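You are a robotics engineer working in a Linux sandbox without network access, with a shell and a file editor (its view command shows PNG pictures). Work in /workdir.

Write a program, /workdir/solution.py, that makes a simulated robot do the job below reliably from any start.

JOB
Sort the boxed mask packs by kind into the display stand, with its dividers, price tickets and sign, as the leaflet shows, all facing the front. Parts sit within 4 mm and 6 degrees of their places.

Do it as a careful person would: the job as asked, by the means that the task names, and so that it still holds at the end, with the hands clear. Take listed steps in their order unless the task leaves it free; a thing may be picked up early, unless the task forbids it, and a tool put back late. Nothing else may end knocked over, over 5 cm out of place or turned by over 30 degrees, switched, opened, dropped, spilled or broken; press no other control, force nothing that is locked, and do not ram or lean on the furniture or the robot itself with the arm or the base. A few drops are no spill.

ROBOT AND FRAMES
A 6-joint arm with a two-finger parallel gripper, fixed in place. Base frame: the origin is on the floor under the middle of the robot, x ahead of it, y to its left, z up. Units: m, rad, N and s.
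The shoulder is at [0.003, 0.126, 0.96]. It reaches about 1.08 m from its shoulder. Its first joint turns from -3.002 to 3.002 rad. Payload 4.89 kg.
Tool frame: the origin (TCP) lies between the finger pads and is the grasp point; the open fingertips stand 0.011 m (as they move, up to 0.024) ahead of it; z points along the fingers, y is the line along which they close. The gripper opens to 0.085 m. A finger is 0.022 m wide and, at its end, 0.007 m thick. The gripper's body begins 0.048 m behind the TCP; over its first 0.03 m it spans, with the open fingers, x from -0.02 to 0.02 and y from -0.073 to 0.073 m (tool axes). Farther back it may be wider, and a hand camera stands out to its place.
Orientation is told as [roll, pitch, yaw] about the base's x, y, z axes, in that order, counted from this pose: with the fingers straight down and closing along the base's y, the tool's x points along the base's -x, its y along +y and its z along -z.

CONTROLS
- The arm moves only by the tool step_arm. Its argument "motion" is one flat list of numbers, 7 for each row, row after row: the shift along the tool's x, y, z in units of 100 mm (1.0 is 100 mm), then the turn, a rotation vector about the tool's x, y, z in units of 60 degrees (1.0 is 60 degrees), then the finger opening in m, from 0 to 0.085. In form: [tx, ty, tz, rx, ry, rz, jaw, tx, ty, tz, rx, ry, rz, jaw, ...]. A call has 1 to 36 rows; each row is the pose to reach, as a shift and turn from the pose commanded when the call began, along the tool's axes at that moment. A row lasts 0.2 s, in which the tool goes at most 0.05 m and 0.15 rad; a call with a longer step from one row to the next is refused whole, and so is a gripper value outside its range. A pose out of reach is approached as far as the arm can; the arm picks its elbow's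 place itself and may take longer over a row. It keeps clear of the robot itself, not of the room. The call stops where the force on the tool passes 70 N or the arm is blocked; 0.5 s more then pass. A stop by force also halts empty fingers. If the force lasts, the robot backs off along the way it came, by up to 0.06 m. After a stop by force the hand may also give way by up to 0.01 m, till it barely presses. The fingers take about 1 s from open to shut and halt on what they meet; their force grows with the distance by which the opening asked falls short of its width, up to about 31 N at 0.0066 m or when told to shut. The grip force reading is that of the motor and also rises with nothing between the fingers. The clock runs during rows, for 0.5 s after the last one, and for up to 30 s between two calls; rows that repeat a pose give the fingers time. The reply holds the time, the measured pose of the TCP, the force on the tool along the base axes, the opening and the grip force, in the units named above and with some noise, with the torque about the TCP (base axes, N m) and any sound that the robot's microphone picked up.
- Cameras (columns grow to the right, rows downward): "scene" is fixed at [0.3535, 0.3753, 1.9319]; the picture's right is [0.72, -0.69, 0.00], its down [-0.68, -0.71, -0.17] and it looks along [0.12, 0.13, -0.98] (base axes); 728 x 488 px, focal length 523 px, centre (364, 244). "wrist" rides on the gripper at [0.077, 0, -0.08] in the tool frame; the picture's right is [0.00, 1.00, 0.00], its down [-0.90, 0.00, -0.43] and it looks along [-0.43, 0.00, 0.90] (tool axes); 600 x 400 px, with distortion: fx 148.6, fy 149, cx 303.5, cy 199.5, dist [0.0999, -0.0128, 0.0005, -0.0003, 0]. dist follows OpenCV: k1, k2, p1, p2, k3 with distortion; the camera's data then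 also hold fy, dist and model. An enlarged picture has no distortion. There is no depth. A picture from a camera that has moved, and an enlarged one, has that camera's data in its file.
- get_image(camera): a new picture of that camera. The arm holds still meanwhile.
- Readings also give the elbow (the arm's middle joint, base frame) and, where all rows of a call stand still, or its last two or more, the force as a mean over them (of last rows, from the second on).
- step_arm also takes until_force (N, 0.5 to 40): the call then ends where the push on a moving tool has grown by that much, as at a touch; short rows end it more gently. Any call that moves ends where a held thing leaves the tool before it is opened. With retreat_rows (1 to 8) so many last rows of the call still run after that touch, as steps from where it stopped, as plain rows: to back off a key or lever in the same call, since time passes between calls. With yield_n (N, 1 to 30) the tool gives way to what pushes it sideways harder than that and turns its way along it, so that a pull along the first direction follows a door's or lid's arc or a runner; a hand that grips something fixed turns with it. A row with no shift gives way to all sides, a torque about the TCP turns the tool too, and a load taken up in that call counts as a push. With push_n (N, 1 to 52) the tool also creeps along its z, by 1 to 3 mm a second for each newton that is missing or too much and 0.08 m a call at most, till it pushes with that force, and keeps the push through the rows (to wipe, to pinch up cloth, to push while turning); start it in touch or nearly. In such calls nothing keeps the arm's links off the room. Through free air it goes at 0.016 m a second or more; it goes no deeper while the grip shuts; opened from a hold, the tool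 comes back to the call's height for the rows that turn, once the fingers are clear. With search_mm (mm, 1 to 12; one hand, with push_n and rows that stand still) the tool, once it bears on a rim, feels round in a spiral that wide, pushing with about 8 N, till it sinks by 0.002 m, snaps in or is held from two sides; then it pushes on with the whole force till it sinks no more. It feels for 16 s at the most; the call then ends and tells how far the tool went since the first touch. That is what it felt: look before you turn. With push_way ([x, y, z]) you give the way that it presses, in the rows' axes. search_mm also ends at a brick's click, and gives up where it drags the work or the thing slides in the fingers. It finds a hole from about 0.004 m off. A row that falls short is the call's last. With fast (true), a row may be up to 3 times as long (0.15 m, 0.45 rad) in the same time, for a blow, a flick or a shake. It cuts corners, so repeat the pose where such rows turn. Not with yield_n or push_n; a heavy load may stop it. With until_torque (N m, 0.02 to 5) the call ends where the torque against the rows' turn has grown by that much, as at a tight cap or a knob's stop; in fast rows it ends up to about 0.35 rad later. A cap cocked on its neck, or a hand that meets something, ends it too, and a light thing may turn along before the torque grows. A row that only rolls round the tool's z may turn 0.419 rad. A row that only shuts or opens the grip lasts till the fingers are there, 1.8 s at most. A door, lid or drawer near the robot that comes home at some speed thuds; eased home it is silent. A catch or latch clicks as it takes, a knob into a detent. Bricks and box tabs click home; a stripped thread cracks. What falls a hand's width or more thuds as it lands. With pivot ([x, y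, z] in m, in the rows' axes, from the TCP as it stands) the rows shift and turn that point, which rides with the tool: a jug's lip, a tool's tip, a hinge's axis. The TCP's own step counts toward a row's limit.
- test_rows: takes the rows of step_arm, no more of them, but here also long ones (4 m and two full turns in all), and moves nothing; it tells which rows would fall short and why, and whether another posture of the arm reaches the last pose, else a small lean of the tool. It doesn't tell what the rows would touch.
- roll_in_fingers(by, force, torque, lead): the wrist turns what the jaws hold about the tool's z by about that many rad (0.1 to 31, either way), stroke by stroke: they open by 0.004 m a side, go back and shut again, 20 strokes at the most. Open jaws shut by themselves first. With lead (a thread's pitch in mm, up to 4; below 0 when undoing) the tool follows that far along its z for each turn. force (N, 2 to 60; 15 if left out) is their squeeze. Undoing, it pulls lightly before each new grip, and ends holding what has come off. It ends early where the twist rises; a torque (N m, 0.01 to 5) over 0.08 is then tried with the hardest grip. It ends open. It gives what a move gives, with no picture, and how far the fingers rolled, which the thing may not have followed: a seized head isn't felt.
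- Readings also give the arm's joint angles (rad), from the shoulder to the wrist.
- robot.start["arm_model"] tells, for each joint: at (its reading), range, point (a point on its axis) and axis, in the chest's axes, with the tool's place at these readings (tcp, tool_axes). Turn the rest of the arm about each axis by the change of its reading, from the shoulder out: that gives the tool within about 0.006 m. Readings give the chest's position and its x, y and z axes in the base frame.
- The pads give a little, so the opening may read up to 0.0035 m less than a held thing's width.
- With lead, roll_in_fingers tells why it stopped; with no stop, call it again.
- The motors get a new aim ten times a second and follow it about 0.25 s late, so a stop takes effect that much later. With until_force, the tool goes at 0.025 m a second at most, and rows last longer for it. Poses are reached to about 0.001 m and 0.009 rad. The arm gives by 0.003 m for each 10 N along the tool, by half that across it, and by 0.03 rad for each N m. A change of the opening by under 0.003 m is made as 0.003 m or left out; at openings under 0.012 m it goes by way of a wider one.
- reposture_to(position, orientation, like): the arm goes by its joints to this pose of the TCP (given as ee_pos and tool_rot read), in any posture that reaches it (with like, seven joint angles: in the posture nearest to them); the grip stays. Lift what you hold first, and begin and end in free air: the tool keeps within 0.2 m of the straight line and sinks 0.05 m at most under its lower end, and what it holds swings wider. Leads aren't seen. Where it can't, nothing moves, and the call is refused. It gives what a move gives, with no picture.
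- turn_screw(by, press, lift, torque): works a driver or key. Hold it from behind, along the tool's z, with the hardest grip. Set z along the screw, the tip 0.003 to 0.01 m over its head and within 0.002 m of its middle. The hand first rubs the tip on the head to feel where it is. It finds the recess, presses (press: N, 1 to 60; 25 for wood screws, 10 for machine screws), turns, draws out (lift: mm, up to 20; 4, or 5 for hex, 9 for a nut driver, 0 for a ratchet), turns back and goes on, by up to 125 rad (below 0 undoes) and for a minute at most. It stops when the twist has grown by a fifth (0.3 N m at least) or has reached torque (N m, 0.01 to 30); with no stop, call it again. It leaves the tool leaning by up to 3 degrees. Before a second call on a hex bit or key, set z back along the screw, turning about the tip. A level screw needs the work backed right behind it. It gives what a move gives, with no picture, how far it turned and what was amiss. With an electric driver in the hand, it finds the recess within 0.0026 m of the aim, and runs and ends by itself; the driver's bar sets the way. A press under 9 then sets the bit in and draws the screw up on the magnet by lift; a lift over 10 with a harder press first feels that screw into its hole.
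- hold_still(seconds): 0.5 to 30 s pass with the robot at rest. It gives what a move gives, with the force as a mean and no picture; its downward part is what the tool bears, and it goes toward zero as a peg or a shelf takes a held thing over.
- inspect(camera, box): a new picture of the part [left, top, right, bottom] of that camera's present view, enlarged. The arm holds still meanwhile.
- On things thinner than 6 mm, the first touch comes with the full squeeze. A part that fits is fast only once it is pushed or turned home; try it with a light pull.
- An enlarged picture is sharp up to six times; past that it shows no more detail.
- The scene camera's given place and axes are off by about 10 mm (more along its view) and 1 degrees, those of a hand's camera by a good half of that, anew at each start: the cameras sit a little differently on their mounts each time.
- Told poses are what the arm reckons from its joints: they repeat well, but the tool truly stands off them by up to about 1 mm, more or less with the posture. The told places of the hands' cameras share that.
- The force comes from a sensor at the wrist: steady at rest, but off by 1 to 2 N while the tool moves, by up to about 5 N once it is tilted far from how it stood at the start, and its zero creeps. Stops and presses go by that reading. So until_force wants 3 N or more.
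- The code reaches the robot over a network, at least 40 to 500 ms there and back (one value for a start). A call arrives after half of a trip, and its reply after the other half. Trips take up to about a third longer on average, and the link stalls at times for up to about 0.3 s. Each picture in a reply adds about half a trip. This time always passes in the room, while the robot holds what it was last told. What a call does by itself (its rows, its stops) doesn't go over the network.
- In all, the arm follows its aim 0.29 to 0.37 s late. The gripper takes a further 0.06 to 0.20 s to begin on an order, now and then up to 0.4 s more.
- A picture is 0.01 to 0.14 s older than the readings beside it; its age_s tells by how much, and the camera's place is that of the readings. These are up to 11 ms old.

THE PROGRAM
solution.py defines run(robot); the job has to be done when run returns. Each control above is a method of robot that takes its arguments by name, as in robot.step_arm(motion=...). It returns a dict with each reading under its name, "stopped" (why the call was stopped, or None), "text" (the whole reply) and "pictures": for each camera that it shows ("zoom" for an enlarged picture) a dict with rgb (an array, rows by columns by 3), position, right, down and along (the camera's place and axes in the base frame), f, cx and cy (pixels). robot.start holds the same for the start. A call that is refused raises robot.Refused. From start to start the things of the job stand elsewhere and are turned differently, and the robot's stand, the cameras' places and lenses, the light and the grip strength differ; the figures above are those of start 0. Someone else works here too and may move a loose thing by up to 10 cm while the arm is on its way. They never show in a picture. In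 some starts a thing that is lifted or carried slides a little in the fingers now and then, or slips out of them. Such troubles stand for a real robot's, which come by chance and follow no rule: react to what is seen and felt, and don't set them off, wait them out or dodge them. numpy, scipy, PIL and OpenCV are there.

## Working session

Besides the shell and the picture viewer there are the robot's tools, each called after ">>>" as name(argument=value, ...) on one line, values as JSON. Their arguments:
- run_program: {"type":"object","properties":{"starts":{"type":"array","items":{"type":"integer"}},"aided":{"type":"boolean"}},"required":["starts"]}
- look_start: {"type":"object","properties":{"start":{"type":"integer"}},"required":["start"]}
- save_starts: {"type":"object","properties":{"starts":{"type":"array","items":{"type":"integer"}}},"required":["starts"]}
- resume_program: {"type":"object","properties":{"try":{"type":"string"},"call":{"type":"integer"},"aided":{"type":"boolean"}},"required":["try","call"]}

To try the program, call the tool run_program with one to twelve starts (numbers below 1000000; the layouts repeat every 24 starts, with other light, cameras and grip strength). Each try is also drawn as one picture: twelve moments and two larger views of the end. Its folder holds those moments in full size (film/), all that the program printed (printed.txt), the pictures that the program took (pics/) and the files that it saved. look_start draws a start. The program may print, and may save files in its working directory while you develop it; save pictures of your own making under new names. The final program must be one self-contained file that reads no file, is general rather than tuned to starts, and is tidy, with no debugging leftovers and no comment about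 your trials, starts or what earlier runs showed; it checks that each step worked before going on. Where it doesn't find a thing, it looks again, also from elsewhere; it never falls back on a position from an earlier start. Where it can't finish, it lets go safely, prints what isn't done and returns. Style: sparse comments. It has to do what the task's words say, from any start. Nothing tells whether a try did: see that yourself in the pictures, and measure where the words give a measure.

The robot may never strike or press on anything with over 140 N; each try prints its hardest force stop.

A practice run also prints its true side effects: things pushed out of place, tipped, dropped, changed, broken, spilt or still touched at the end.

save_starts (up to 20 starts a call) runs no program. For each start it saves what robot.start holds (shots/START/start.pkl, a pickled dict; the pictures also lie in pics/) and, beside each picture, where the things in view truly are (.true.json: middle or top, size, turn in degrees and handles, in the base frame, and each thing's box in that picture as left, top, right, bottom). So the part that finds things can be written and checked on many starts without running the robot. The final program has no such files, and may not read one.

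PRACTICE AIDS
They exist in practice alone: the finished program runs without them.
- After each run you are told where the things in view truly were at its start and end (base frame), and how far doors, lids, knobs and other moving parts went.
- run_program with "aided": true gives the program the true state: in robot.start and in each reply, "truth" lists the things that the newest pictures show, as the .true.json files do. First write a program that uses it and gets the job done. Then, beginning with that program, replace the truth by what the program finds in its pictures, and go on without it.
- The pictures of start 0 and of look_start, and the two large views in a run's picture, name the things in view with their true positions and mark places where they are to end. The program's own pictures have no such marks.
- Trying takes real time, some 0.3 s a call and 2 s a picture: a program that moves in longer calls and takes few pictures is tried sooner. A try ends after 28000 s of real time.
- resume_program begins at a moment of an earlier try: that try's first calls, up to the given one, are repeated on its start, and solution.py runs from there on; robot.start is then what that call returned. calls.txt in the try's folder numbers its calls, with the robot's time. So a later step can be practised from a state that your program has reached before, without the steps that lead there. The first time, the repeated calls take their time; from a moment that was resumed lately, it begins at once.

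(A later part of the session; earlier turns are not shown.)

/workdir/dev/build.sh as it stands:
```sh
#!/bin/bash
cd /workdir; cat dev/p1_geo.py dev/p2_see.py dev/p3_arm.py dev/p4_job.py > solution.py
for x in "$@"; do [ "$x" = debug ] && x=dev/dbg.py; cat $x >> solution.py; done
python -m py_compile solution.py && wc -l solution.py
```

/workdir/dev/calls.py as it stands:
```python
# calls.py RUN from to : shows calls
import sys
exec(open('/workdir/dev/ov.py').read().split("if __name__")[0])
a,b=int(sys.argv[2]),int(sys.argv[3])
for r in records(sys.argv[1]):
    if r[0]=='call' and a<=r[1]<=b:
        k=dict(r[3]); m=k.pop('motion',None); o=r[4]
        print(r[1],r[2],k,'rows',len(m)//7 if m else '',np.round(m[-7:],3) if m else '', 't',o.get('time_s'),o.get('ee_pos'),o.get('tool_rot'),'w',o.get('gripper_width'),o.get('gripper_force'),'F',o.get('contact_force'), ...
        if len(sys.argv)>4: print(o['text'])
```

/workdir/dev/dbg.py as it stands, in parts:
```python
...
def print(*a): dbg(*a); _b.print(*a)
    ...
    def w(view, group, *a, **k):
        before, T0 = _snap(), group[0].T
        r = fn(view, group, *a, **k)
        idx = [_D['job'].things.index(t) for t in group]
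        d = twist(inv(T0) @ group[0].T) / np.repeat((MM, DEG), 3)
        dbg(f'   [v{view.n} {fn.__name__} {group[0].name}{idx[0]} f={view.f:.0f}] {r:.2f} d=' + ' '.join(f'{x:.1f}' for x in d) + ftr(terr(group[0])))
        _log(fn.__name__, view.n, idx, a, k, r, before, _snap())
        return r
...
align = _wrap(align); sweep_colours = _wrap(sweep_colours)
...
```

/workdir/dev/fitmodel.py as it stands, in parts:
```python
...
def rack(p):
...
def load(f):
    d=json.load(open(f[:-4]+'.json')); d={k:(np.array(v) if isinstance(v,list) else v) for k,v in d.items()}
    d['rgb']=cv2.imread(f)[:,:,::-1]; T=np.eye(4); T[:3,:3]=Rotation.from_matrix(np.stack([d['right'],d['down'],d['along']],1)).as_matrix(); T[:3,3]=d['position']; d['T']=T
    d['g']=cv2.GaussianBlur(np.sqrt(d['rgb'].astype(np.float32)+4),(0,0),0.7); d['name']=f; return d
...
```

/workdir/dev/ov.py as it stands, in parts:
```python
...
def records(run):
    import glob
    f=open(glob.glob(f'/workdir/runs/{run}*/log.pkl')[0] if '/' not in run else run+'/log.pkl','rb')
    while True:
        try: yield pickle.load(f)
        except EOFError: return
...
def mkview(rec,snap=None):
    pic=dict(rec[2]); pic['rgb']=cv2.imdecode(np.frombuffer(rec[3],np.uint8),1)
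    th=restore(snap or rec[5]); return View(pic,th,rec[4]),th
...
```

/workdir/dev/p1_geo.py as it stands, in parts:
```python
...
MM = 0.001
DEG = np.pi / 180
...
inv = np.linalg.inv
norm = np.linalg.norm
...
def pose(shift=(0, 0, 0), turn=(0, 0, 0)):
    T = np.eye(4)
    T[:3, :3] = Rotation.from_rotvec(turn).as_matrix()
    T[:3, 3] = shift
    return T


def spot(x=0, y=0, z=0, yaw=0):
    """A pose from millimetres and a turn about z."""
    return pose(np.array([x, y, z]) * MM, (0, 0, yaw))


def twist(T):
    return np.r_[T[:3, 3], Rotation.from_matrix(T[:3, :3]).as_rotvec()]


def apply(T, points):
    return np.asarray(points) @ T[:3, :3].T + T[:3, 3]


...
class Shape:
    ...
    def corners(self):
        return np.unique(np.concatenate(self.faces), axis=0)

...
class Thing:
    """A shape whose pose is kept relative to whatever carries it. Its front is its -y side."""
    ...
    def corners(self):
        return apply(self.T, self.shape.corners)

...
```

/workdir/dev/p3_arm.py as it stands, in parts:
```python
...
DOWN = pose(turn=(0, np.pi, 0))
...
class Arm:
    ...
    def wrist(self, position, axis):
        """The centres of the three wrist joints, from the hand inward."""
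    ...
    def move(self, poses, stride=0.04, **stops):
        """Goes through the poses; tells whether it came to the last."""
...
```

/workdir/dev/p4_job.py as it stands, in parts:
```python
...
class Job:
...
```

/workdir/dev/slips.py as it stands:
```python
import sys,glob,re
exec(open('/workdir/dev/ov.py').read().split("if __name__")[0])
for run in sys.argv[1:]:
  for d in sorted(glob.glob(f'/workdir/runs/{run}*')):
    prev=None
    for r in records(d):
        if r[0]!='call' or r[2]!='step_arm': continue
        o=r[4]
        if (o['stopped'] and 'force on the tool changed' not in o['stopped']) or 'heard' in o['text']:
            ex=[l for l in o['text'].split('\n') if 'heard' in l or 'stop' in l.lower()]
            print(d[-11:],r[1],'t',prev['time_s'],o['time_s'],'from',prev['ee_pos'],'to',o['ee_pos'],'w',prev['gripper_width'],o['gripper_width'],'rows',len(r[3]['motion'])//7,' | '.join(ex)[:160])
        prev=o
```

```bash
cd /workdir && grep -n "lost\|stopped on its way\|=== ticket\|\[v.*ticket" runs/015_start3/dbg.txt | tail -22 | cut -c1-140; grep -n "lost\|stopped on its way\|\[v.*ticket" runs/015_start8/dbg.txt | tail -8 | cut -c1-140; grep -n "cheat\|seated" runs/015_start3/dbg.txt | head -14 | cut -c1-170;  grep -n -B4 "cheat" runs/015_start3/dbg.txt runs/015_start9/dbg.txt | grep "\[v" | cut -c1-100
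```

```text
196:=== ticket cloth [-153.  -81.   10.] grasp [ 0.    0.15 -0.99] -0.0
198:   [v63 align ticket22 f=264] 0.91 d=0.0 0.0 -0.0 -0.0 0.0 -0.0 TRUE-EST 0.9 -0.9 0.3 0.2 tilt 0/0.4
203:the arm was stopped on its way down
205:   [v65 align ticket22 f=406] 0.09 d=2.5 2.5 3.6 -4.6 -0.0 0.1
206:GAVE UP: a ticket is lost
207:=== ticket kids [-51. -81.  10.] grasp [ 0.    0.15 -0.99] -0.0
209:   [v66 align ticket20 f=324] 1.00 d=-0.0 0.1 0.0 -0.0 -0.0 -0.0 TRUE-EST 1.0 -0.5 0.2 0.3 tilt 0/0.4
214:the arm was stopped on its way down
216:   [v68 align ticket20 f=406] 0.19 d=2.3 2.2 4.0 -4.9 0.5 0.0
217:GAVE UP: a ticket is lost
218:=== ticket pale [ 51. -81.  10.] grasp [ 0.    0.15 -0.99] -0.0
220:   [v69 align ticket23 f=325] 1.00 d=0.1 -0.1 0.1 -0.3 -0.0 0.1 TRUE-EST 0.5 -1.4 0.1 0.2 tilt 0/0.2
225:   [v71 align ticket23 f=718] 1.00 d=-0.1 -0.5 1.2 0.6 -0.0 0.1 TRUE-EST 0.9 -0.3 -1.6 -0.5 tilt 0/0.8
226:=== ticket pink [153. -81.  10.] grasp [ 0.    0.15 -0.99] -0.0
228:   [v72 align ticket21 f=283] 1.00 d=0.2 0.0 0.0 -0.3 -0.0 0.1 TRUE-EST 0.8 -0.9 0.5 0.2 tilt 0/0.4
232:the arm was stopped on its way up
234:   [v73 align ticket21 f=408] 0.39 d=3.1 -0.6 0.0 0.9 -3.4 0.8
235:GAVE UP: a ticket is lost
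241:the arm was stopped on its way up
249:the arm was stopped on its way
251:the arm was stopped on its way
257:the arm was stopped on its way
216:   [v68 align ticket21 f=283] 1.00 d=-0.0 0.1 0.0 -0.3 0.0 0.0 TRUE-EST -1.3 0.1 0.5 -0.7 tilt 0/0.4
220:the arm was stopped on its way up
222:   [v69 align ticket21 f=406] 0.49 d=2.4 0.3 0.5 -0.7 -1.2 -0.0
223:GAVE UP: a ticket is lost
229:the arm was stopped on its way
231:the arm was stopped on its way
237:the arm was stopped on its way
239:the arm was stopped on its way
35:seated [ 0.4  0.1  0.8  0.2 -0.2 -0.2] [ 0.1 -0.9  1.4]  TRUE-EST -0.6 -0.8 -0.8 -0.4 tilt 0/0.3
42:seated [ 0.1  0.2  0.7  0.1 -0.1  0.2] [ 2.2 -2.   0.4]  TRUE-EST -0.1 0.0 -0.6 -0.5 tilt 0/0.2
49:seated [-0.5  0.1  0.4  0.3 -0.1 -0.3] [ 0.1 -0.5  0.7]  TRUE-EST 0.5 0.3 -0.4 -0.0 tilt 0/0.2
62:seated [-0.9 -1.4 55.2 -0.2  0.3 -0.2] [-0.3 -0.2 -0.2]  TRUE-EST -3.0 -1.3 -2.0 0.8 tilt 2/0.5
66:   cheat  TRUE-EST -3.2 -0.8 -1.8 -0.3 tilt 2/0.5
72:seated [ 0.  -0.7 51.4 -0.1  0.1  0.4] [ 0.4 -0.2 -0.7]  TRUE-EST -1.5 -1.1 0.6 0.3 tilt 4/0.3
76:   cheat  TRUE-EST -1.3 -0.6 0.5 0.2 tilt 4/0.4
79:seated [-0.1  0.1  0.6 -0.1  0.1 -0.2] [ 0.4 -0.1 -0.1]  TRUE-EST -0.6 -1.0 -0.4 -0.2 tilt 1/0.3
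87:seated [ 0.1 -1.2 -0.  -0.2  0.1  0. ] [ 1.2  0.  -0.1]  TRUE-EST -0.1 0.0 -0.2 -0.4 tilt 0/0.2
95:seated [ 0.1  0.6 -0.2  0.1 -0.1 -0.4] [ 0.7 -0.2 -0.9]  TRUE-EST 0.6 -0.5 0.1 -0.0 tilt 0/0.2
103:seated [-0.6 -0.   0.3  0.1  0.1 -0.3] [ 0.6 -0.5 -0.1]  TRUE-EST 0.1 -1.3 0.2 -0.0 tilt 0/0.3
115:seated [ 0.6  0.2 -0.2  0.1 -0.   0.3] [ 0.3 -0.2 -0.4]  TRUE-EST -1.4 -39.6 -22.6 -0.6 tilt 0/0.2
124:seated [ 0.2 -0.3  0.5 -0.   0.1  0.2] [ 0.7 -0.1 -0.9]  TRUE-EST 0.0 0.1 -0.6 -0.5 tilt 0/0.3
137:seated [-0.3  0.5  0.1 -0.1  0.3 -0.3] [0.4 0.2 0.6]  TRUE-EST -102.7 -2.5 -2.0 -0.1 tilt 0/0.6
```

```bash
cd /workdir && python dev/ov.py 015_start3 tmp/a.png 2 1 73r 72r && python dev/ov.py 015_start8 tmp/b.png 2 1 69r 68r && python -c "
import cv2,numpy as np
a,b=cv2.imread('tmp/a.png'),cv2.imread('tmp/b.png'); print(a.shape); cv2.imwrite('tmp/a.png',np.vstack([a,b]))"; sed -n 55,80p runs/015_start3/dbg.txt | cut -c1-110
```

```text
(396, 1200, 3)
grip 0.0181 [0.6 0.2 0.2]
   HELD t=169.2 w=0.0178 z=0.210  TRUE-EST -1.4 -0.4 -2.6 0.0 tilt 0/0.2
   HELD t=171.0 w=0.0178 z=0.211  TRUE-EST -2.1 -0.5 -3.0 0.4 tilt 0/0.2
   [v22 align stand1 f=401] 0.97 d=-0.6 0.3 -0.2 -0.1 0.1 0.0 TRUE-EST 1.3 -1.3 0.2 -0.3 tilt 0/0.2
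   HELD t=173.1 w=0.0178 z=0.121  TRUE-EST -1.7 -1.4 -2.1 -0.1 tilt 0/0.2
   <call 68 t=177.8 F=[-0.3, -0.2, -0.2] stopped in row 21: the force on the tool changed by as much as was as
   HELD t=177.8 w=0.0181 z=0.063  TRUE-EST -3.0 -1.3 -2.0 0.8 tilt 2/0.5
seated [-0.9 -1.4 55.2 -0.2  0.3 -0.2] [-0.3 -0.2 -0.2]  TRUE-EST -3.0 -1.3 -2.0 0.8 tilt 2/0.5
   HELD t=179.9 w=0.0181 z=0.210  TRUE-EST -2.8 -1.1 -2.0 -0.2 tilt 2/0.5
   HELD t=181.1 w=0.0181 z=0.210  TRUE-EST -2.8 -1.1 -1.8 -0.2 tilt 2/0.5
   HELD t=182.7 w=0.0181 z=0.211  TRUE-EST -3.5 -0.5 -2.3 -0.2 tilt 2/0.5
   cheat  TRUE-EST -3.2 -0.8 -1.8 -0.3 tilt 2/0.5
   after  TRUE-EST -0.0 -0.8 0.0 -0.3 tilt 2/0.5
   [v25 align stand1 f=401] 0.96 d=-0.2 -0.1 -0.3 -0.1 0.2 -0.0 TRUE-EST 1.4 -1.1 0.3 -0.3 tilt 0/0.2
   HELD t=186.7 w=0.0178 z=0.121  TRUE-EST 0.0 -1.4 -0.5 -0.2 tilt 2/0.4
   <call 77 t=191.6 F=[0.4, -0.2, -0.7] stopped in row 22: the force on the tool changed by as much as was ask
   HELD t=191.6 w=0.0181 z=0.060  TRUE-EST -1.5 -1.1 0.6 0.3 tilt 4/0.3
seated [ 0.  -0.7 51.4 -0.1  0.1  0.4] [ 0.4 -0.2 -0.7]  TRUE-EST -1.5 -1.1 0.6 0.3 tilt 4/0.3
   HELD t=193.9 w=0.0181 z=0.211  TRUE-EST -2.1 -1.2 0.6 0.3 tilt 4/0.4
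   HELD t=195.0 w=0.0181 z=0.211  TRUE-EST -2.1 -1.4 0.6 0.3 tilt 4/0.3
   HELD t=196.7 w=0.0181 z=0.211  TRUE-EST -1.3 -0.4 0.8 0.3 tilt 4/0.3
   cheat  TRUE-EST -1.3 -0.6 0.5 0.2 tilt 4/0.4
   after  TRUE-EST 0.0 -0.6 -0.0 0.2 tilt 4/4.4
   [v28 align stand1 f=380] 0.98 d=0.3 -0.1 -0.2 -0.1 0.2 0.0 TRUE-EST 1.2 -1.0 0.2 -0.3 tilt 0/0.2
seated [-0.1  0.1  0.6 -0.1  0.1 -0.2] [ 0.4 -0.1 -0.1]  TRUE-EST -0.6 -1.0 -0.4 -0.2 tilt 1/0.3
   [v29 align stand1 f=279] 0.93 d=0.0 -0.1 -0.3 0.0 0.1 -0.0 TRUE-EST 1.3 -0.8 0.3 -0.3 tilt 0/0.1
```

View /workdir/tmp/a.png

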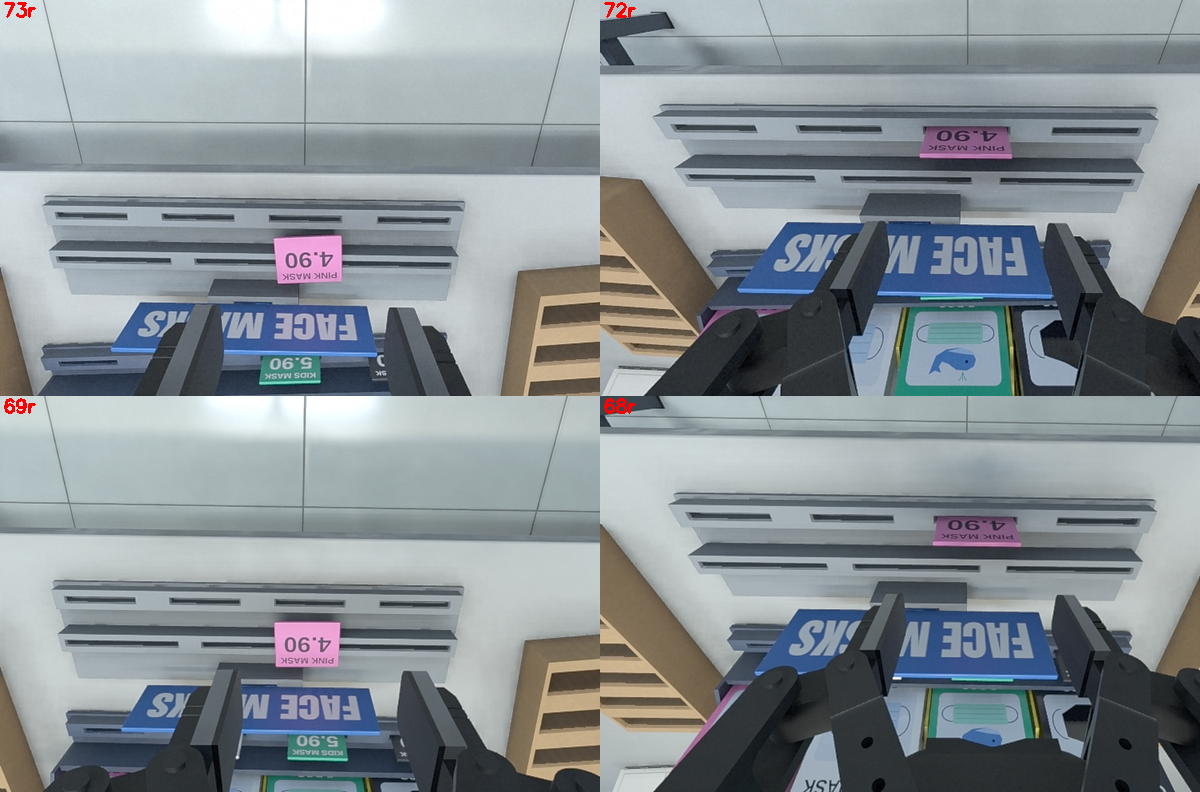

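```bash
cd /workdir && grep -n -A3 "cheat" runs/015_start9/dbg.txt | cut -c1-100; python dev/ov.py 015_start3 tmp/a.png 2 1 23r 24r 26 27
```

```text
84:   cheat  TRUE-EST 3.1 0.1 -6.4 -0.5 tilt 6/0.2
85-   after  TRUE-EST 0.0 0.1 0.0 -0.5 tilt 6/6.1
86-   [v28 align stand1 f=402] 0.87 d=-0.0 -0.0 1.1 0.1 -0.3 0.0 TRUE-EST -0.6 2.2 -1.1 0.5 tilt 0/0
87-seated [ 0.1  0.4  0.3 -0.1 -0.1  0. ] [0.5 0.  0.7]  TRUE-EST 0.5 0.4 -0.2 0.5 tilt 0/0.3
```

View /workdir/tmp/a.png

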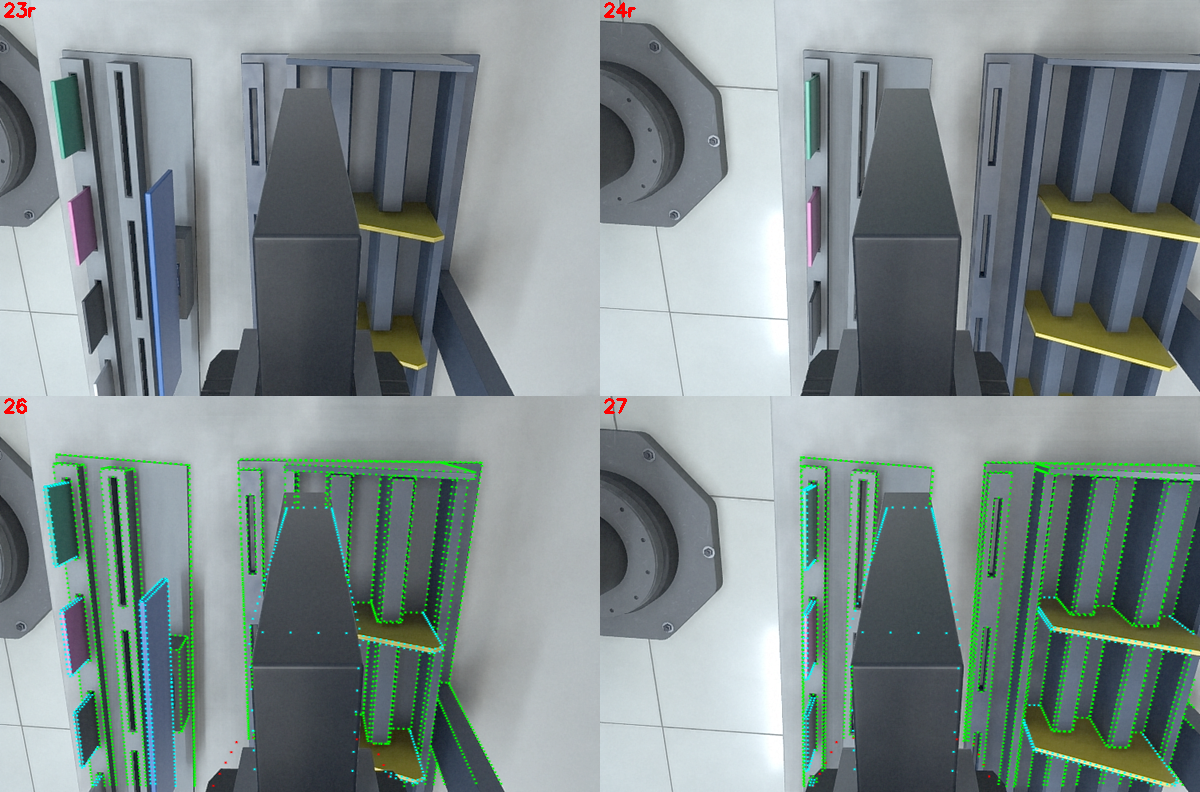

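```bash
cd /workdir
cat runs/015_start5/printed.txt; python dev/calls.py 015_start5 1 2 t | cut -c1-260 | grep -v "^chest\|^torque\|^grip"; python dev/calls.py 015_start6 1 1 | cut -c1-400;  python - <<'E'
import pickle,numpy as np
L=pickle.load(open('dev/layouts.pkl','rb'))
for s in range(24):
    st=pickle.load(open(f'shots/{s}/start.pkl','rb')); c=st['pictures']['scene']; p=np.array(c['position']);a=np.array(c['along']); aim=p+a*(0.74-p[2])/a[2]
    e=st['ee_pos']; print(s,'start r %.2f b %.0f z %.2f'%(np.hypot(*e[:2]),np.degrees(np.arctan2(e[1],e[0])),e[2]),'aim b %.0f'%np.degrees(np.arctan2(aim[1],aim[0])),'stand r %.2f b %.0f yaw %.0f'%(np.hypot(*L[s][0][0][:2]),np.degrees(np.arctan2(L[s][0][0][1],L[s][0][0][0])),L[s][0][1]),'rack r %.2f'%np.hypot(*L[s][1][0][:2]))
E
cat dev/t_hold.py
```

```text
t(420 * np.cos(bearing), 420 * np.sin(bearing), 1080, bearing) @ DOWN)
    ~~~~~~~~^^^^^^^^^^^^^^^^^^^^^^^^^^^^^^^^^^^^^^^^^^^^^^^^^^^^^^^^^^^^^^^^^^^^^^^^^^
  File "solution.py", line 766, in fly
    raise Trouble("the arm was stopped on its way")
<run_path>.Trouble: the arm was stopped on its way

real 2s cpu 0s calls 1 views 0 robot time 2.3
1 step_arm {} rows 22 [-4.499e+00 -6.841e+00  1.300e-02  0.000e+00  2.000e-03  1.450e-01
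  8.500e-02] t 2.3 [0.1159, 0.392, 1.0802] [-0.002, -0.004, 0.218] w 0.085 0.1 F [0.1, 0.0, -0.2] [-0.01, 0.0, 0.0] STOP None
time_s: 2.3
ee_pos: [0.1159, 0.392, 1.0802]
tool_rot: [-0.002, -0.004, 0.218]
contact_force: [0.1, 0.0, -0.2]
joint angles: [1.087, -0.278, 0.0, 1.967, 1.689, 1.574, 0.867]
elbow: [0.0, -0.0998, 1.3689]
out of reach, approached as far as the arm can: row 8 (row 8: the arm would meet the robot's body; short by 0.039 m and 0.0 rad)
joints allow a turn about the tool's z of: [2.094, -3.84]
1 step_arm {} rows 18 [-2.46  -6.277 -0.09   0.     0.     0.218  0.085] t 1.9 [0.2421, 0.3315, 1.0735] [0.002, -0.002, 0.08] w 0.0851 0.1 F [0.1, 0.2, 0.3] [-0.03, 0.03, 0.01] STOP None
0 start r 0.50 b 37 z 1.06 aim b 47 stand r 0.89 b 53 yaw -44 rack r 0.70
1 start r 0.56 b 17 z 1.04 aim b 41 stand r 0.76 b 47 yaw -45 rack r 0.57
2 start r 0.61 b 15 z 1.10 aim b 53 stand r 0.78 b 61 yaw -42 rack r 0.60
3 start r 0.48 b 45 z 1.07 aim b 42 stand r 0.80 b 49 yaw -42 rack r 0.61
4 start r 0.50 b 35 z 1.05 aim b 47 stand r 0.76 b 57 yaw -52 rack r 0.54
5 start r 0.62 b 93 z 1.08 aim b 51 stand r 0.80 b 57 yaw -46 rack r 0.60
6 start r 0.56 b 73 z 1.07 aim b 47 stand r 0.76 b 50 yaw -48 rack r 0.57
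7 start r 0.46 b 50 z 1.06 aim b 44 stand r 0.82 b 49 yaw -48 rack r 0.65
8 start r 0.56 b 22 z 1.02 aim b 44 stand r 0.81 b 46 yaw -46 rack r 0.63
9 start r 0.54 b 44 z 1.03 aim b 54 stand r 0.81 b 56 yaw -42 rack r 0.63
10 start r 0.44 b 45 z 1.10 aim b 45 stand r 0.83 b 50 yaw -52 rack r 0.62
11 start r 0.45 b 34 z 1.03 aim b 43 stand r 0.83 b 45 yaw -40 rack r 0.64
12 start r 0.45 b 30 z 1.09 aim b 49 stand r 0.81 b 48 yaw -45 rack r 0.65
13 start r 0.61 b 51 z 1.04 aim b 58 stand r 0.83 b 56 yaw -48 rack r 0.65
14 start r 0.46 b 61 z 1.01 aim b 43 stand r 0.80 b 49 yaw -41 rack r 0.56
15 start r 0.44 b 75 z 1.07 aim b 54 stand r 0.87 b 56 yaw -48 rack r 0.66
16 start r 0.62 b 48 z 1.06 aim b 43 stand r 0.83 b 50 yaw -32 rack r 0.63
17 start r 0.45 b 75 z 1.03 aim b 62 stand r 0.87 b 60 yaw -50 rack r 0.65
18 start r 0.56 b 5 z 1.05 aim b 45 stand r 0.83 b 53 yaw -46 rack r 0.64
19 start r 0.56 b 93 z 1.08 aim b 44 stand r 0.82 b 53 yaw -53 rack r 0.63
20 start r 0.53 b 10 z 1.10 aim b 47 stand r 0.85 b 53 yaw -46 rack r 0.69
21 start r 0.52 b 83 z 1.06 aim b 43 stand r 0.82 b 56 yaw -38 rack r 0.60
22 start r 0.56 b 35 z 1.04 aim b 51 stand r 0.88 b 49 yaw -46 rack r 0.68
23 start r 0.56 b 89 z 1.06 aim b 50 stand r 0.70 b 51 yaw -44 rack r 0.53
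import sys; a=sys.argv[1:]; sys.argv=['x']; sys.path.insert(0,'/workdir/dev')
from ov import *
src=open('/workdir/dev/dbg.py').read(); _D={}; exec(src[src.index('_TN ='):src.index('def _wrap')].split('_sc =')[0])
for run in a:
    truth=None
    for r in records(run):
        if r[0]=='call': truth=r[4].get('truth')
        if r[0]=='view':
            v,th=mkview(r); held=[t for t in th if t.parent is th[0]]
            if not held or held[0].name=='ticket': continue
            p=held[0]; c=near_corners(v,p); ex=sight_angles(v,p,c); got=corner_steps(v,p,c); e0=terr(p,truth)
            fit_corners(v,p,c,got); print(run[-2:],r[1],p.name,p.paint,f'f={v.f:.0f}',np.round((got-ex)*1000),ftr(e0)[9:],'->',ftr(terr(p,truth))[9:])
```

```bash
cd /workdir && cat > dev/x_reach.py <<'E'

def _run(robot):
    job = Job(robot); arm = job.arm
    b = 50 * DEG
    base = spot(0, 0, 0, b)
    arm.move([base @ spot(600, 0, 1100) @ DOWN @ spot(yaw=0)])
    for head in (0, 90):
      for z in (780, 870, 980, 1080, 1200):
        out = []
        for lean in (-20, 0, 20, 45, 65, 82):
            if head and lean > 20: continue
            Ts = [base @ spot(r, 0, z) @ pose(turn=(0, -lean * DEG, 0)) @ DOWN @ spot(yaw=(head + (180 if lean > 20 else 0)) * DEG) for r in range(650, 280, -15)]
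            mid = base @ spot(650, 0, 1000) @ DOWN @ spot(yaw=100 * DEG)
            rows = [twist(inv(arm.hand.T) @ T) for T in ([mid] if lean > 20 else []) + Ts]
            o = robot.test_rows(motion=np.ravel([[*s[:3] * 10, *s[3:] / (60 * DEG), 0.085] for s in rows]).tolist())
            import re
            t = o['text']; m = re.search(r'row (\d+): ([^;]*)', t)
            out.append(f"{lean}:{650 - 15 * (int(m[1]) - 1 - (lean > 20))} {m[2][-12:]}" if m else f'{lean}:ok')
            if z == 780 and lean == 82: print(t[:400])
        print(head, z, out)
E
dev/build.sh debug dev/x_reach.py
```

```text
1105 solution.py
```

>>> run_program(starts=[23], aided=true)

```text
start 23: the program ran to its end; ended at 18 s after 46 calls; force stops 0; side effects: none; picture: runs/016_start23/film.png
truly, at the start (base frame, m): mask display stand middle [0.442, 0.546, 0.835], turned -44.0 degrees; lane divider middle [0.24, 0.502, 0.803], turned -135.0 degrees; lane divider middle [0.325, 0.417, 0.803], turned -135.0 degrees; lane divider middle [0.41, 0.332, 0.803], turned -135.0 degrees; black price ticket middle [0.33, 0.359, 0.769], turned -45.0 degrees; green price ticket middle [0.203, 0.486, 0.769], turned -45.0 degrees; white price ticket middle [0.394, 0.295, 0.769], turned -45.0 degrees; pink price ticket middle [0.267, 0.422, 0.769], turned -45.0 degrees; mask sign middle [0.352, 0.444, 0.791], turned -45.0 degrees; boxed kids mask pack middle [0.087, 0.684, 0.811], turned -60.0 degrees; boxed cloth mask pack middle [0.124, 0.706, 0.811], turned -60.0 degrees; boxed pale mask pack middle [0.161, 0.727, 0.811], turned -60.0 degrees; boxed cloth mask pack middle [0.198, 0.749, 0.811], turned 120.0 degrees; boxed kids mask pack middle [0.236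, 0.77, 0.811], turned -60.0 degrees; boxed cloth mask pack middle [0.273, 0.792, 0.811], turned -60.0 degrees; boxed pink mask pack middle [0.542, 0.209, 0.811], turned -41.0 degrees
truly, at the end (base frame, m): mask display stand middle [0.442, 0.546, 0.835], turned -44.0 degrees; lane divider middle [0.24, 0.502, 0.803], turned -135.0 degrees; lane divider middle [0.325, 0.417, 0.803], turned -135.0 degrees; lane divider middle [0.41, 0.332, 0.803], turned -135.0 degrees; black price ticket middle [0.33, 0.359, 0.769], turned -45.0 degrees; green price ticket middle [0.203, 0.486, 0.769], turned -45.0 degrees; white price ticket middle [0.394, 0.295, 0.769], turned -45.0 degrees; pink price ticket middle [0.267, 0.422, 0.769], turned -45.0 degrees; mask sign middle [0.352, 0.444, 0.791], turned -45.0 degrees; boxed kids mask pack middle [0.087, 0.684, 0.811], turned -60.0 degrees; boxed cloth mask pack middle [0.124, 0.706, 0.811], turned -60.0 degrees; boxed pale mask pack middle [0.161, 0.727, 0.811], turned -60.0 degrees; boxed cloth mask pack middle [0.198, 0.749, 0.811], turned 120.0 degrees; boxed kids mask pack middle [0.236, 0.77, 0.811], turned -60.0 degrees; boxed cloth mask pack middle [0.273, 0.792, 0.811], turned -60.0 degrees; boxed pink mask pack middle [0.542, 0.209, 0.811], turned -41.0 degrees
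would fall short: row 4, 5, 6, 7, 8, 9, 10, 11, 12, 13, 14, 15, 16, 17, 18, 19, 20, 21, 22, 23, 24, 25, 26 (row 4: joint 4, 6 at its end (1 is at the shoulder); short by 0.016 m and 0.035 rad; no clear posture reaches the last pose from here)
0 780 ['-20:ok', "0:290 robot's body", "20:395 robot's body", "45:455 robot's body", "65:530 robot's body", '82:620 he shoulder)']
0 870 ['-20:ok', '0:ok', "20:350 robot's body", "45:455 robot's body", "65:485 robot's body", '82:590 he shoulder)']
0 980 ['-20:ok', "0:365 robot's body", "20:410 robot's body", "45:410 robot's body", "65:470 robot's body", '82:485 he shoulder)']
0 1080 ["-20:305 robot's body", "0:395 robot's body", "20:455 robot's body", '45:320 this posture', "65:425 robot's body", "82:470 robot's body"]
0 1200 ["-20:290 robot's body", "0:380 robot's body", "20:470 robot's body", "45:530 robot's body", '65:380 this posture', '82:395 this posture']
90 780 ['-20:ok', "0:290 robot's body", "20:395 robot's body"]
90 870 ['-20:ok', '0:ok', "20:350 robot's body"]
90 980 ['-20:ok', "0:365 robot's body", "20:410 robot's body"]
90 1080 ["-20:305 robot's body", "0:395 robot's body", "20:455 robot's body"]
90 1200 ["-20:290 robot's body", "0:380 robot's body", "20:470 robot's body"]
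real 23s cpu 0s calls 46 views 0 robot time 3.1
```

```bash
cd /workdir
cat > dev/t_sees.py <<'E'
import sys; a=sys.argv[1:]; sys.argv=['x']; sys.path.insert(0,'/workdir/dev')
from ov import *
import collections
res=collections.defaultdict(list)
for run in a:
    V={}
    for r in records(run):
        if r[0]=='view': V={r[1]:r}
        if r[0]=='align' and r[3][0]==(4,3,4,3,0,0):
            v,th=mkview(V[r[1]],r[6]); p=th[r[2][0]]; seat=p.local
            s=align(v,[p],(4,3,4,3,0,0),(3,3,3,3,2,2)); d=twist(inv(seat)@p.local)/np.repeat((MM,DEG),3)
            c=p.shape.corners.mean(0); dc=(apply(inv(seat)@p.local,c)-c)/MM
            # the same part supposed in an empty seat
            f=None
            if p.name=='pack' and seat[1,3]<0.02: p.local=spot(0,38,22)@seat
            elif p.name in('ticket','divider') and seat[0,3]<0.09: p.local=spot(102.1)@seat
            else: p.local=None
            if p.local is not None: 
                th.append(Thing(p.name,p.shape,p.paint,p.parent,seat)); f=align(v,[p],(4,3,4,3,0,0),(3,3,3,3,2,2))
            res[p.name,p.paint].append((s,*np.abs(dc),*np.abs(d[3:]),np.nan if f is None else f))
for k,x in res.items():
    x=np.array(x); print(k,len(x),'score min %.2f med %.2f'%(x[:,0].min(),np.median(x[:,0])),'maxdev',np.round(x[:,1:7].max(0),1),'false max %.2f med %.2f'%(np.nanmax(x[:,7]),np.nanmedian(x[:,7])))
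E
python dev/t_sees.py 015_start2 015_start3 015_start4 015_start7 015_start8 015_start9 2>&1 | grep -v Warn
```

```text
  x=np.array(x); print(k,len(x),'score min %.2f med %.2f'%(x[:,0].min(),np.median(x[:,0])),'maxdev',np.round(x[:,1:7].max(0),1),'false max %.2f med %.2f'%(np.nanmax(x[:,7]),np.nanmedian(x[:,7])))
('divider', 'divider') 18 score min 0.87 med 0.94 maxdev [1.1 0.5 1.1 0.4 0.6 0.6] false max 0.48 med 0.33
('pack', 'cloth') 18 score min 0.81 med 0.93 maxdev [1.5 2.4 2.3 1.6 0.9 0.8] false max 0.48 med 0.17
('pack', 'kids') 18 score min 0.75 med 0.95 maxdev [1.9 1.5 2.6 1.9 0.4 0.5] false max 0.88 med 0.26
('pack', 'pale') 18 score min 0.79 med 0.94 maxdev [1.3 1.  2.2 0.6 0.7 0.6] false max 0.62 med 0.25
('pack', 'pink') 18 score min 0.87 med 0.94 maxdev [2.4 0.9 2.1 0.7 0.7 0.7] false max 0.49 med 0.32
('ticket', 'cloth') 5 score min 0.92 med 0.95 maxdev [0.9 0.6 3.5 1.7 0.7 0.4] false max 0.39 med 0.24
('ticket', 'kids') 5 score min 0.95 med 1.00 maxdev [0.4 0.9 1.7 1.5 0.3 0.5] false max 0.45 med 0.34
('ticket', 'pale') 6 score min 1.00 med 1.00 maxdev [0.6 0.8 1.8 1.2 0.1 0.3] false max 0.51 med 0.32
('ticket', 'pink') 4 score min 1.00 med 1.00 maxdev [0.8 1.4 2.6 1.1 0.2 0.2] false max nan med nan
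```

```bash
cd /workdir && python dev/t_plan.py 0 2 5 7 10 13 15 16 17 19 20 22 | sed 's/d[LR]0 d[LR]0 d[LR]0/ddd/; s/\(t[LR]-*[0-9] \)\{4\}/tttt /'; python - <<'E'
exec(''.join(open(f'/workdir/dev/{p}.py').read() for p in ('p1_geo','p2_see','p3_arm')))
class A: shoulder=np.array([0.06,0,0.96])
base=spot(0,0,0,50*DEG)
for z,l,r in [(780,0,290),(780,20,395),(780,45,455),(780,65,530),(780,82,620),(870,20,350),(870,45,455),(870,65,485),(870,82,590),(980,0,365),(980,20,410),(980,45,410),(980,65,470),(980,82,485),(1080,-20,305),(1080,0,395),(1080,20,455),(1080,65,425),(1080,82,470),(1200,-20,290),(1200,0,380),(1200,20,470),(1200,45,530)]:
    T=base@spot(r+15,0,z)@pose(turn=(0,-l*DEG,0))@DOWN; w=Arm.wrist(A,T[:3,3],T[:3,2]); d=w[2]-A.shoulder
    print(z,l,'first: rho %.3f dz %.3f span %.3f'%(norm(d[:2]),d[2],norm(d)))
E
```

```text
0: ddd p3L-1 p5L3 p1R3 p4R2 p0L0 p8R1 p7L0 p2L0 p10L0 p11L0 p9L0 p6L0 tttt s!!  1s
2: ddd p3L0 p5R3 p1L0 p4L1 p0L0 p8L0 p7L0 p2L0 p10L0 p11L0 p9L0 p6L0 tttt sL0  1s
5: ddd p3L0 p5R1 p1L0 p4L0 p0L0 p8L0 p7L0 p2L0 p10L0 p11L0 p9L0 p6L0 tttt sL0  1s
7: ddd p3L0 p5R1 p1L0 p4L0 p8L0 p0L0 p7L0 p10L0 p2L0 p11L0 p9L0 p6L0 tttt sL0  1s
10: ddd p3L0 p5R2 p1L0 p4L0 p8L0 p0L0 p7L0 p10L0 p2L0 p11L0 p9L0 p6L0 tttt sR0  1s
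13: ddd p3L0 p5R3 p1L0 p4R1 p0L0 p8L0 p7L0 p2L0 p10L0 p11L0 p9L0 p6L0 tttt sR0  1s
15: ddd p3L0 p5L5 p1R3 p4R2 p0L0 p8L0 p7L0 p2L0 p10L0 p11L0 p9L0 p6L0 tttt sR4  1s
16: ddd p3L0 p5R1 p1L0 p4L0 p8L0 p0L0 p7L0 p10L0 p2L0 p11L0 p9L0 p6L0 tttt sL0  1s
17: ddd p5R5 p1R1 p3!! p4L3 p0L0 p8R1 p7L0 p2L0 p10L0 p11L0 p9L0 p6L0 tttt sR3  1s
19: ddd p3L0 p5R2 p1L0 p4L0 p0L0 p8L0 p7L0 p2L0 p10L0 p11L0 p9L0 p6L0 tttt sR0  1s
20: ddd p3L-1 p5R5 p1R1 p4R2 p0L0 p8L0 p7L0 p2L0 p10L0 p11L0 p9L0 p6L0 tttt sR3  1s
22: ddd p3L0 p5R2 p1R2 p4L0 p8L0 p0L0 p7L0 p10L0 p2L0 p11L0 p9L0 p6L0 tttt s!!  1s
780 0 first: rho 0.139 dz 0.062 span 0.152
780 20 first: rho 0.169 dz 0.014 span 0.170
780 45 first: rho 0.159 dz -0.078 span 0.177
780 65 first: rho 0.218 dz -0.168 span 0.275
780 82 first: rho 0.323 dz -0.245 span 0.405
870 20 first: rho 0.118 dz 0.105 span 0.158
870 45 first: rho 0.159 dz 0.012 span 0.160
870 65 first: rho 0.167 dz -0.077 span 0.184
870 82 first: rho 0.291 dz -0.155 span 0.329
980 0 first: rho 0.220 dz 0.262 span 0.342
980 20 first: rho 0.185 dz 0.214 span 0.283
980 45 first: rho 0.106 dz 0.123 span 0.163
980 65 first: rho 0.149 dz 0.033 span 0.153
980 82 first: rho 0.173 dz -0.045 span 0.179
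1080 -20 first: rho 0.250 dz 0.381 span 0.455
1080 0 first: rho 0.252 dz 0.362 span 0.441
1080 20 first: rho 0.234 dz 0.314 span 0.391
1080 65 first: rho 0.092 dz 0.134 span 0.162
1080 82 first: rho 0.155 dz 0.055 span 0.164
1200 -20 first: rho 0.234 dz 0.500 span 0.553
1200 0 first: rho 0.236 dz 0.482 span 0.536
1200 20 first: rho 0.250 dz 0.434 span 0.500
1200 45 first: rho 0.242 dz 0.341 span 0.418
```

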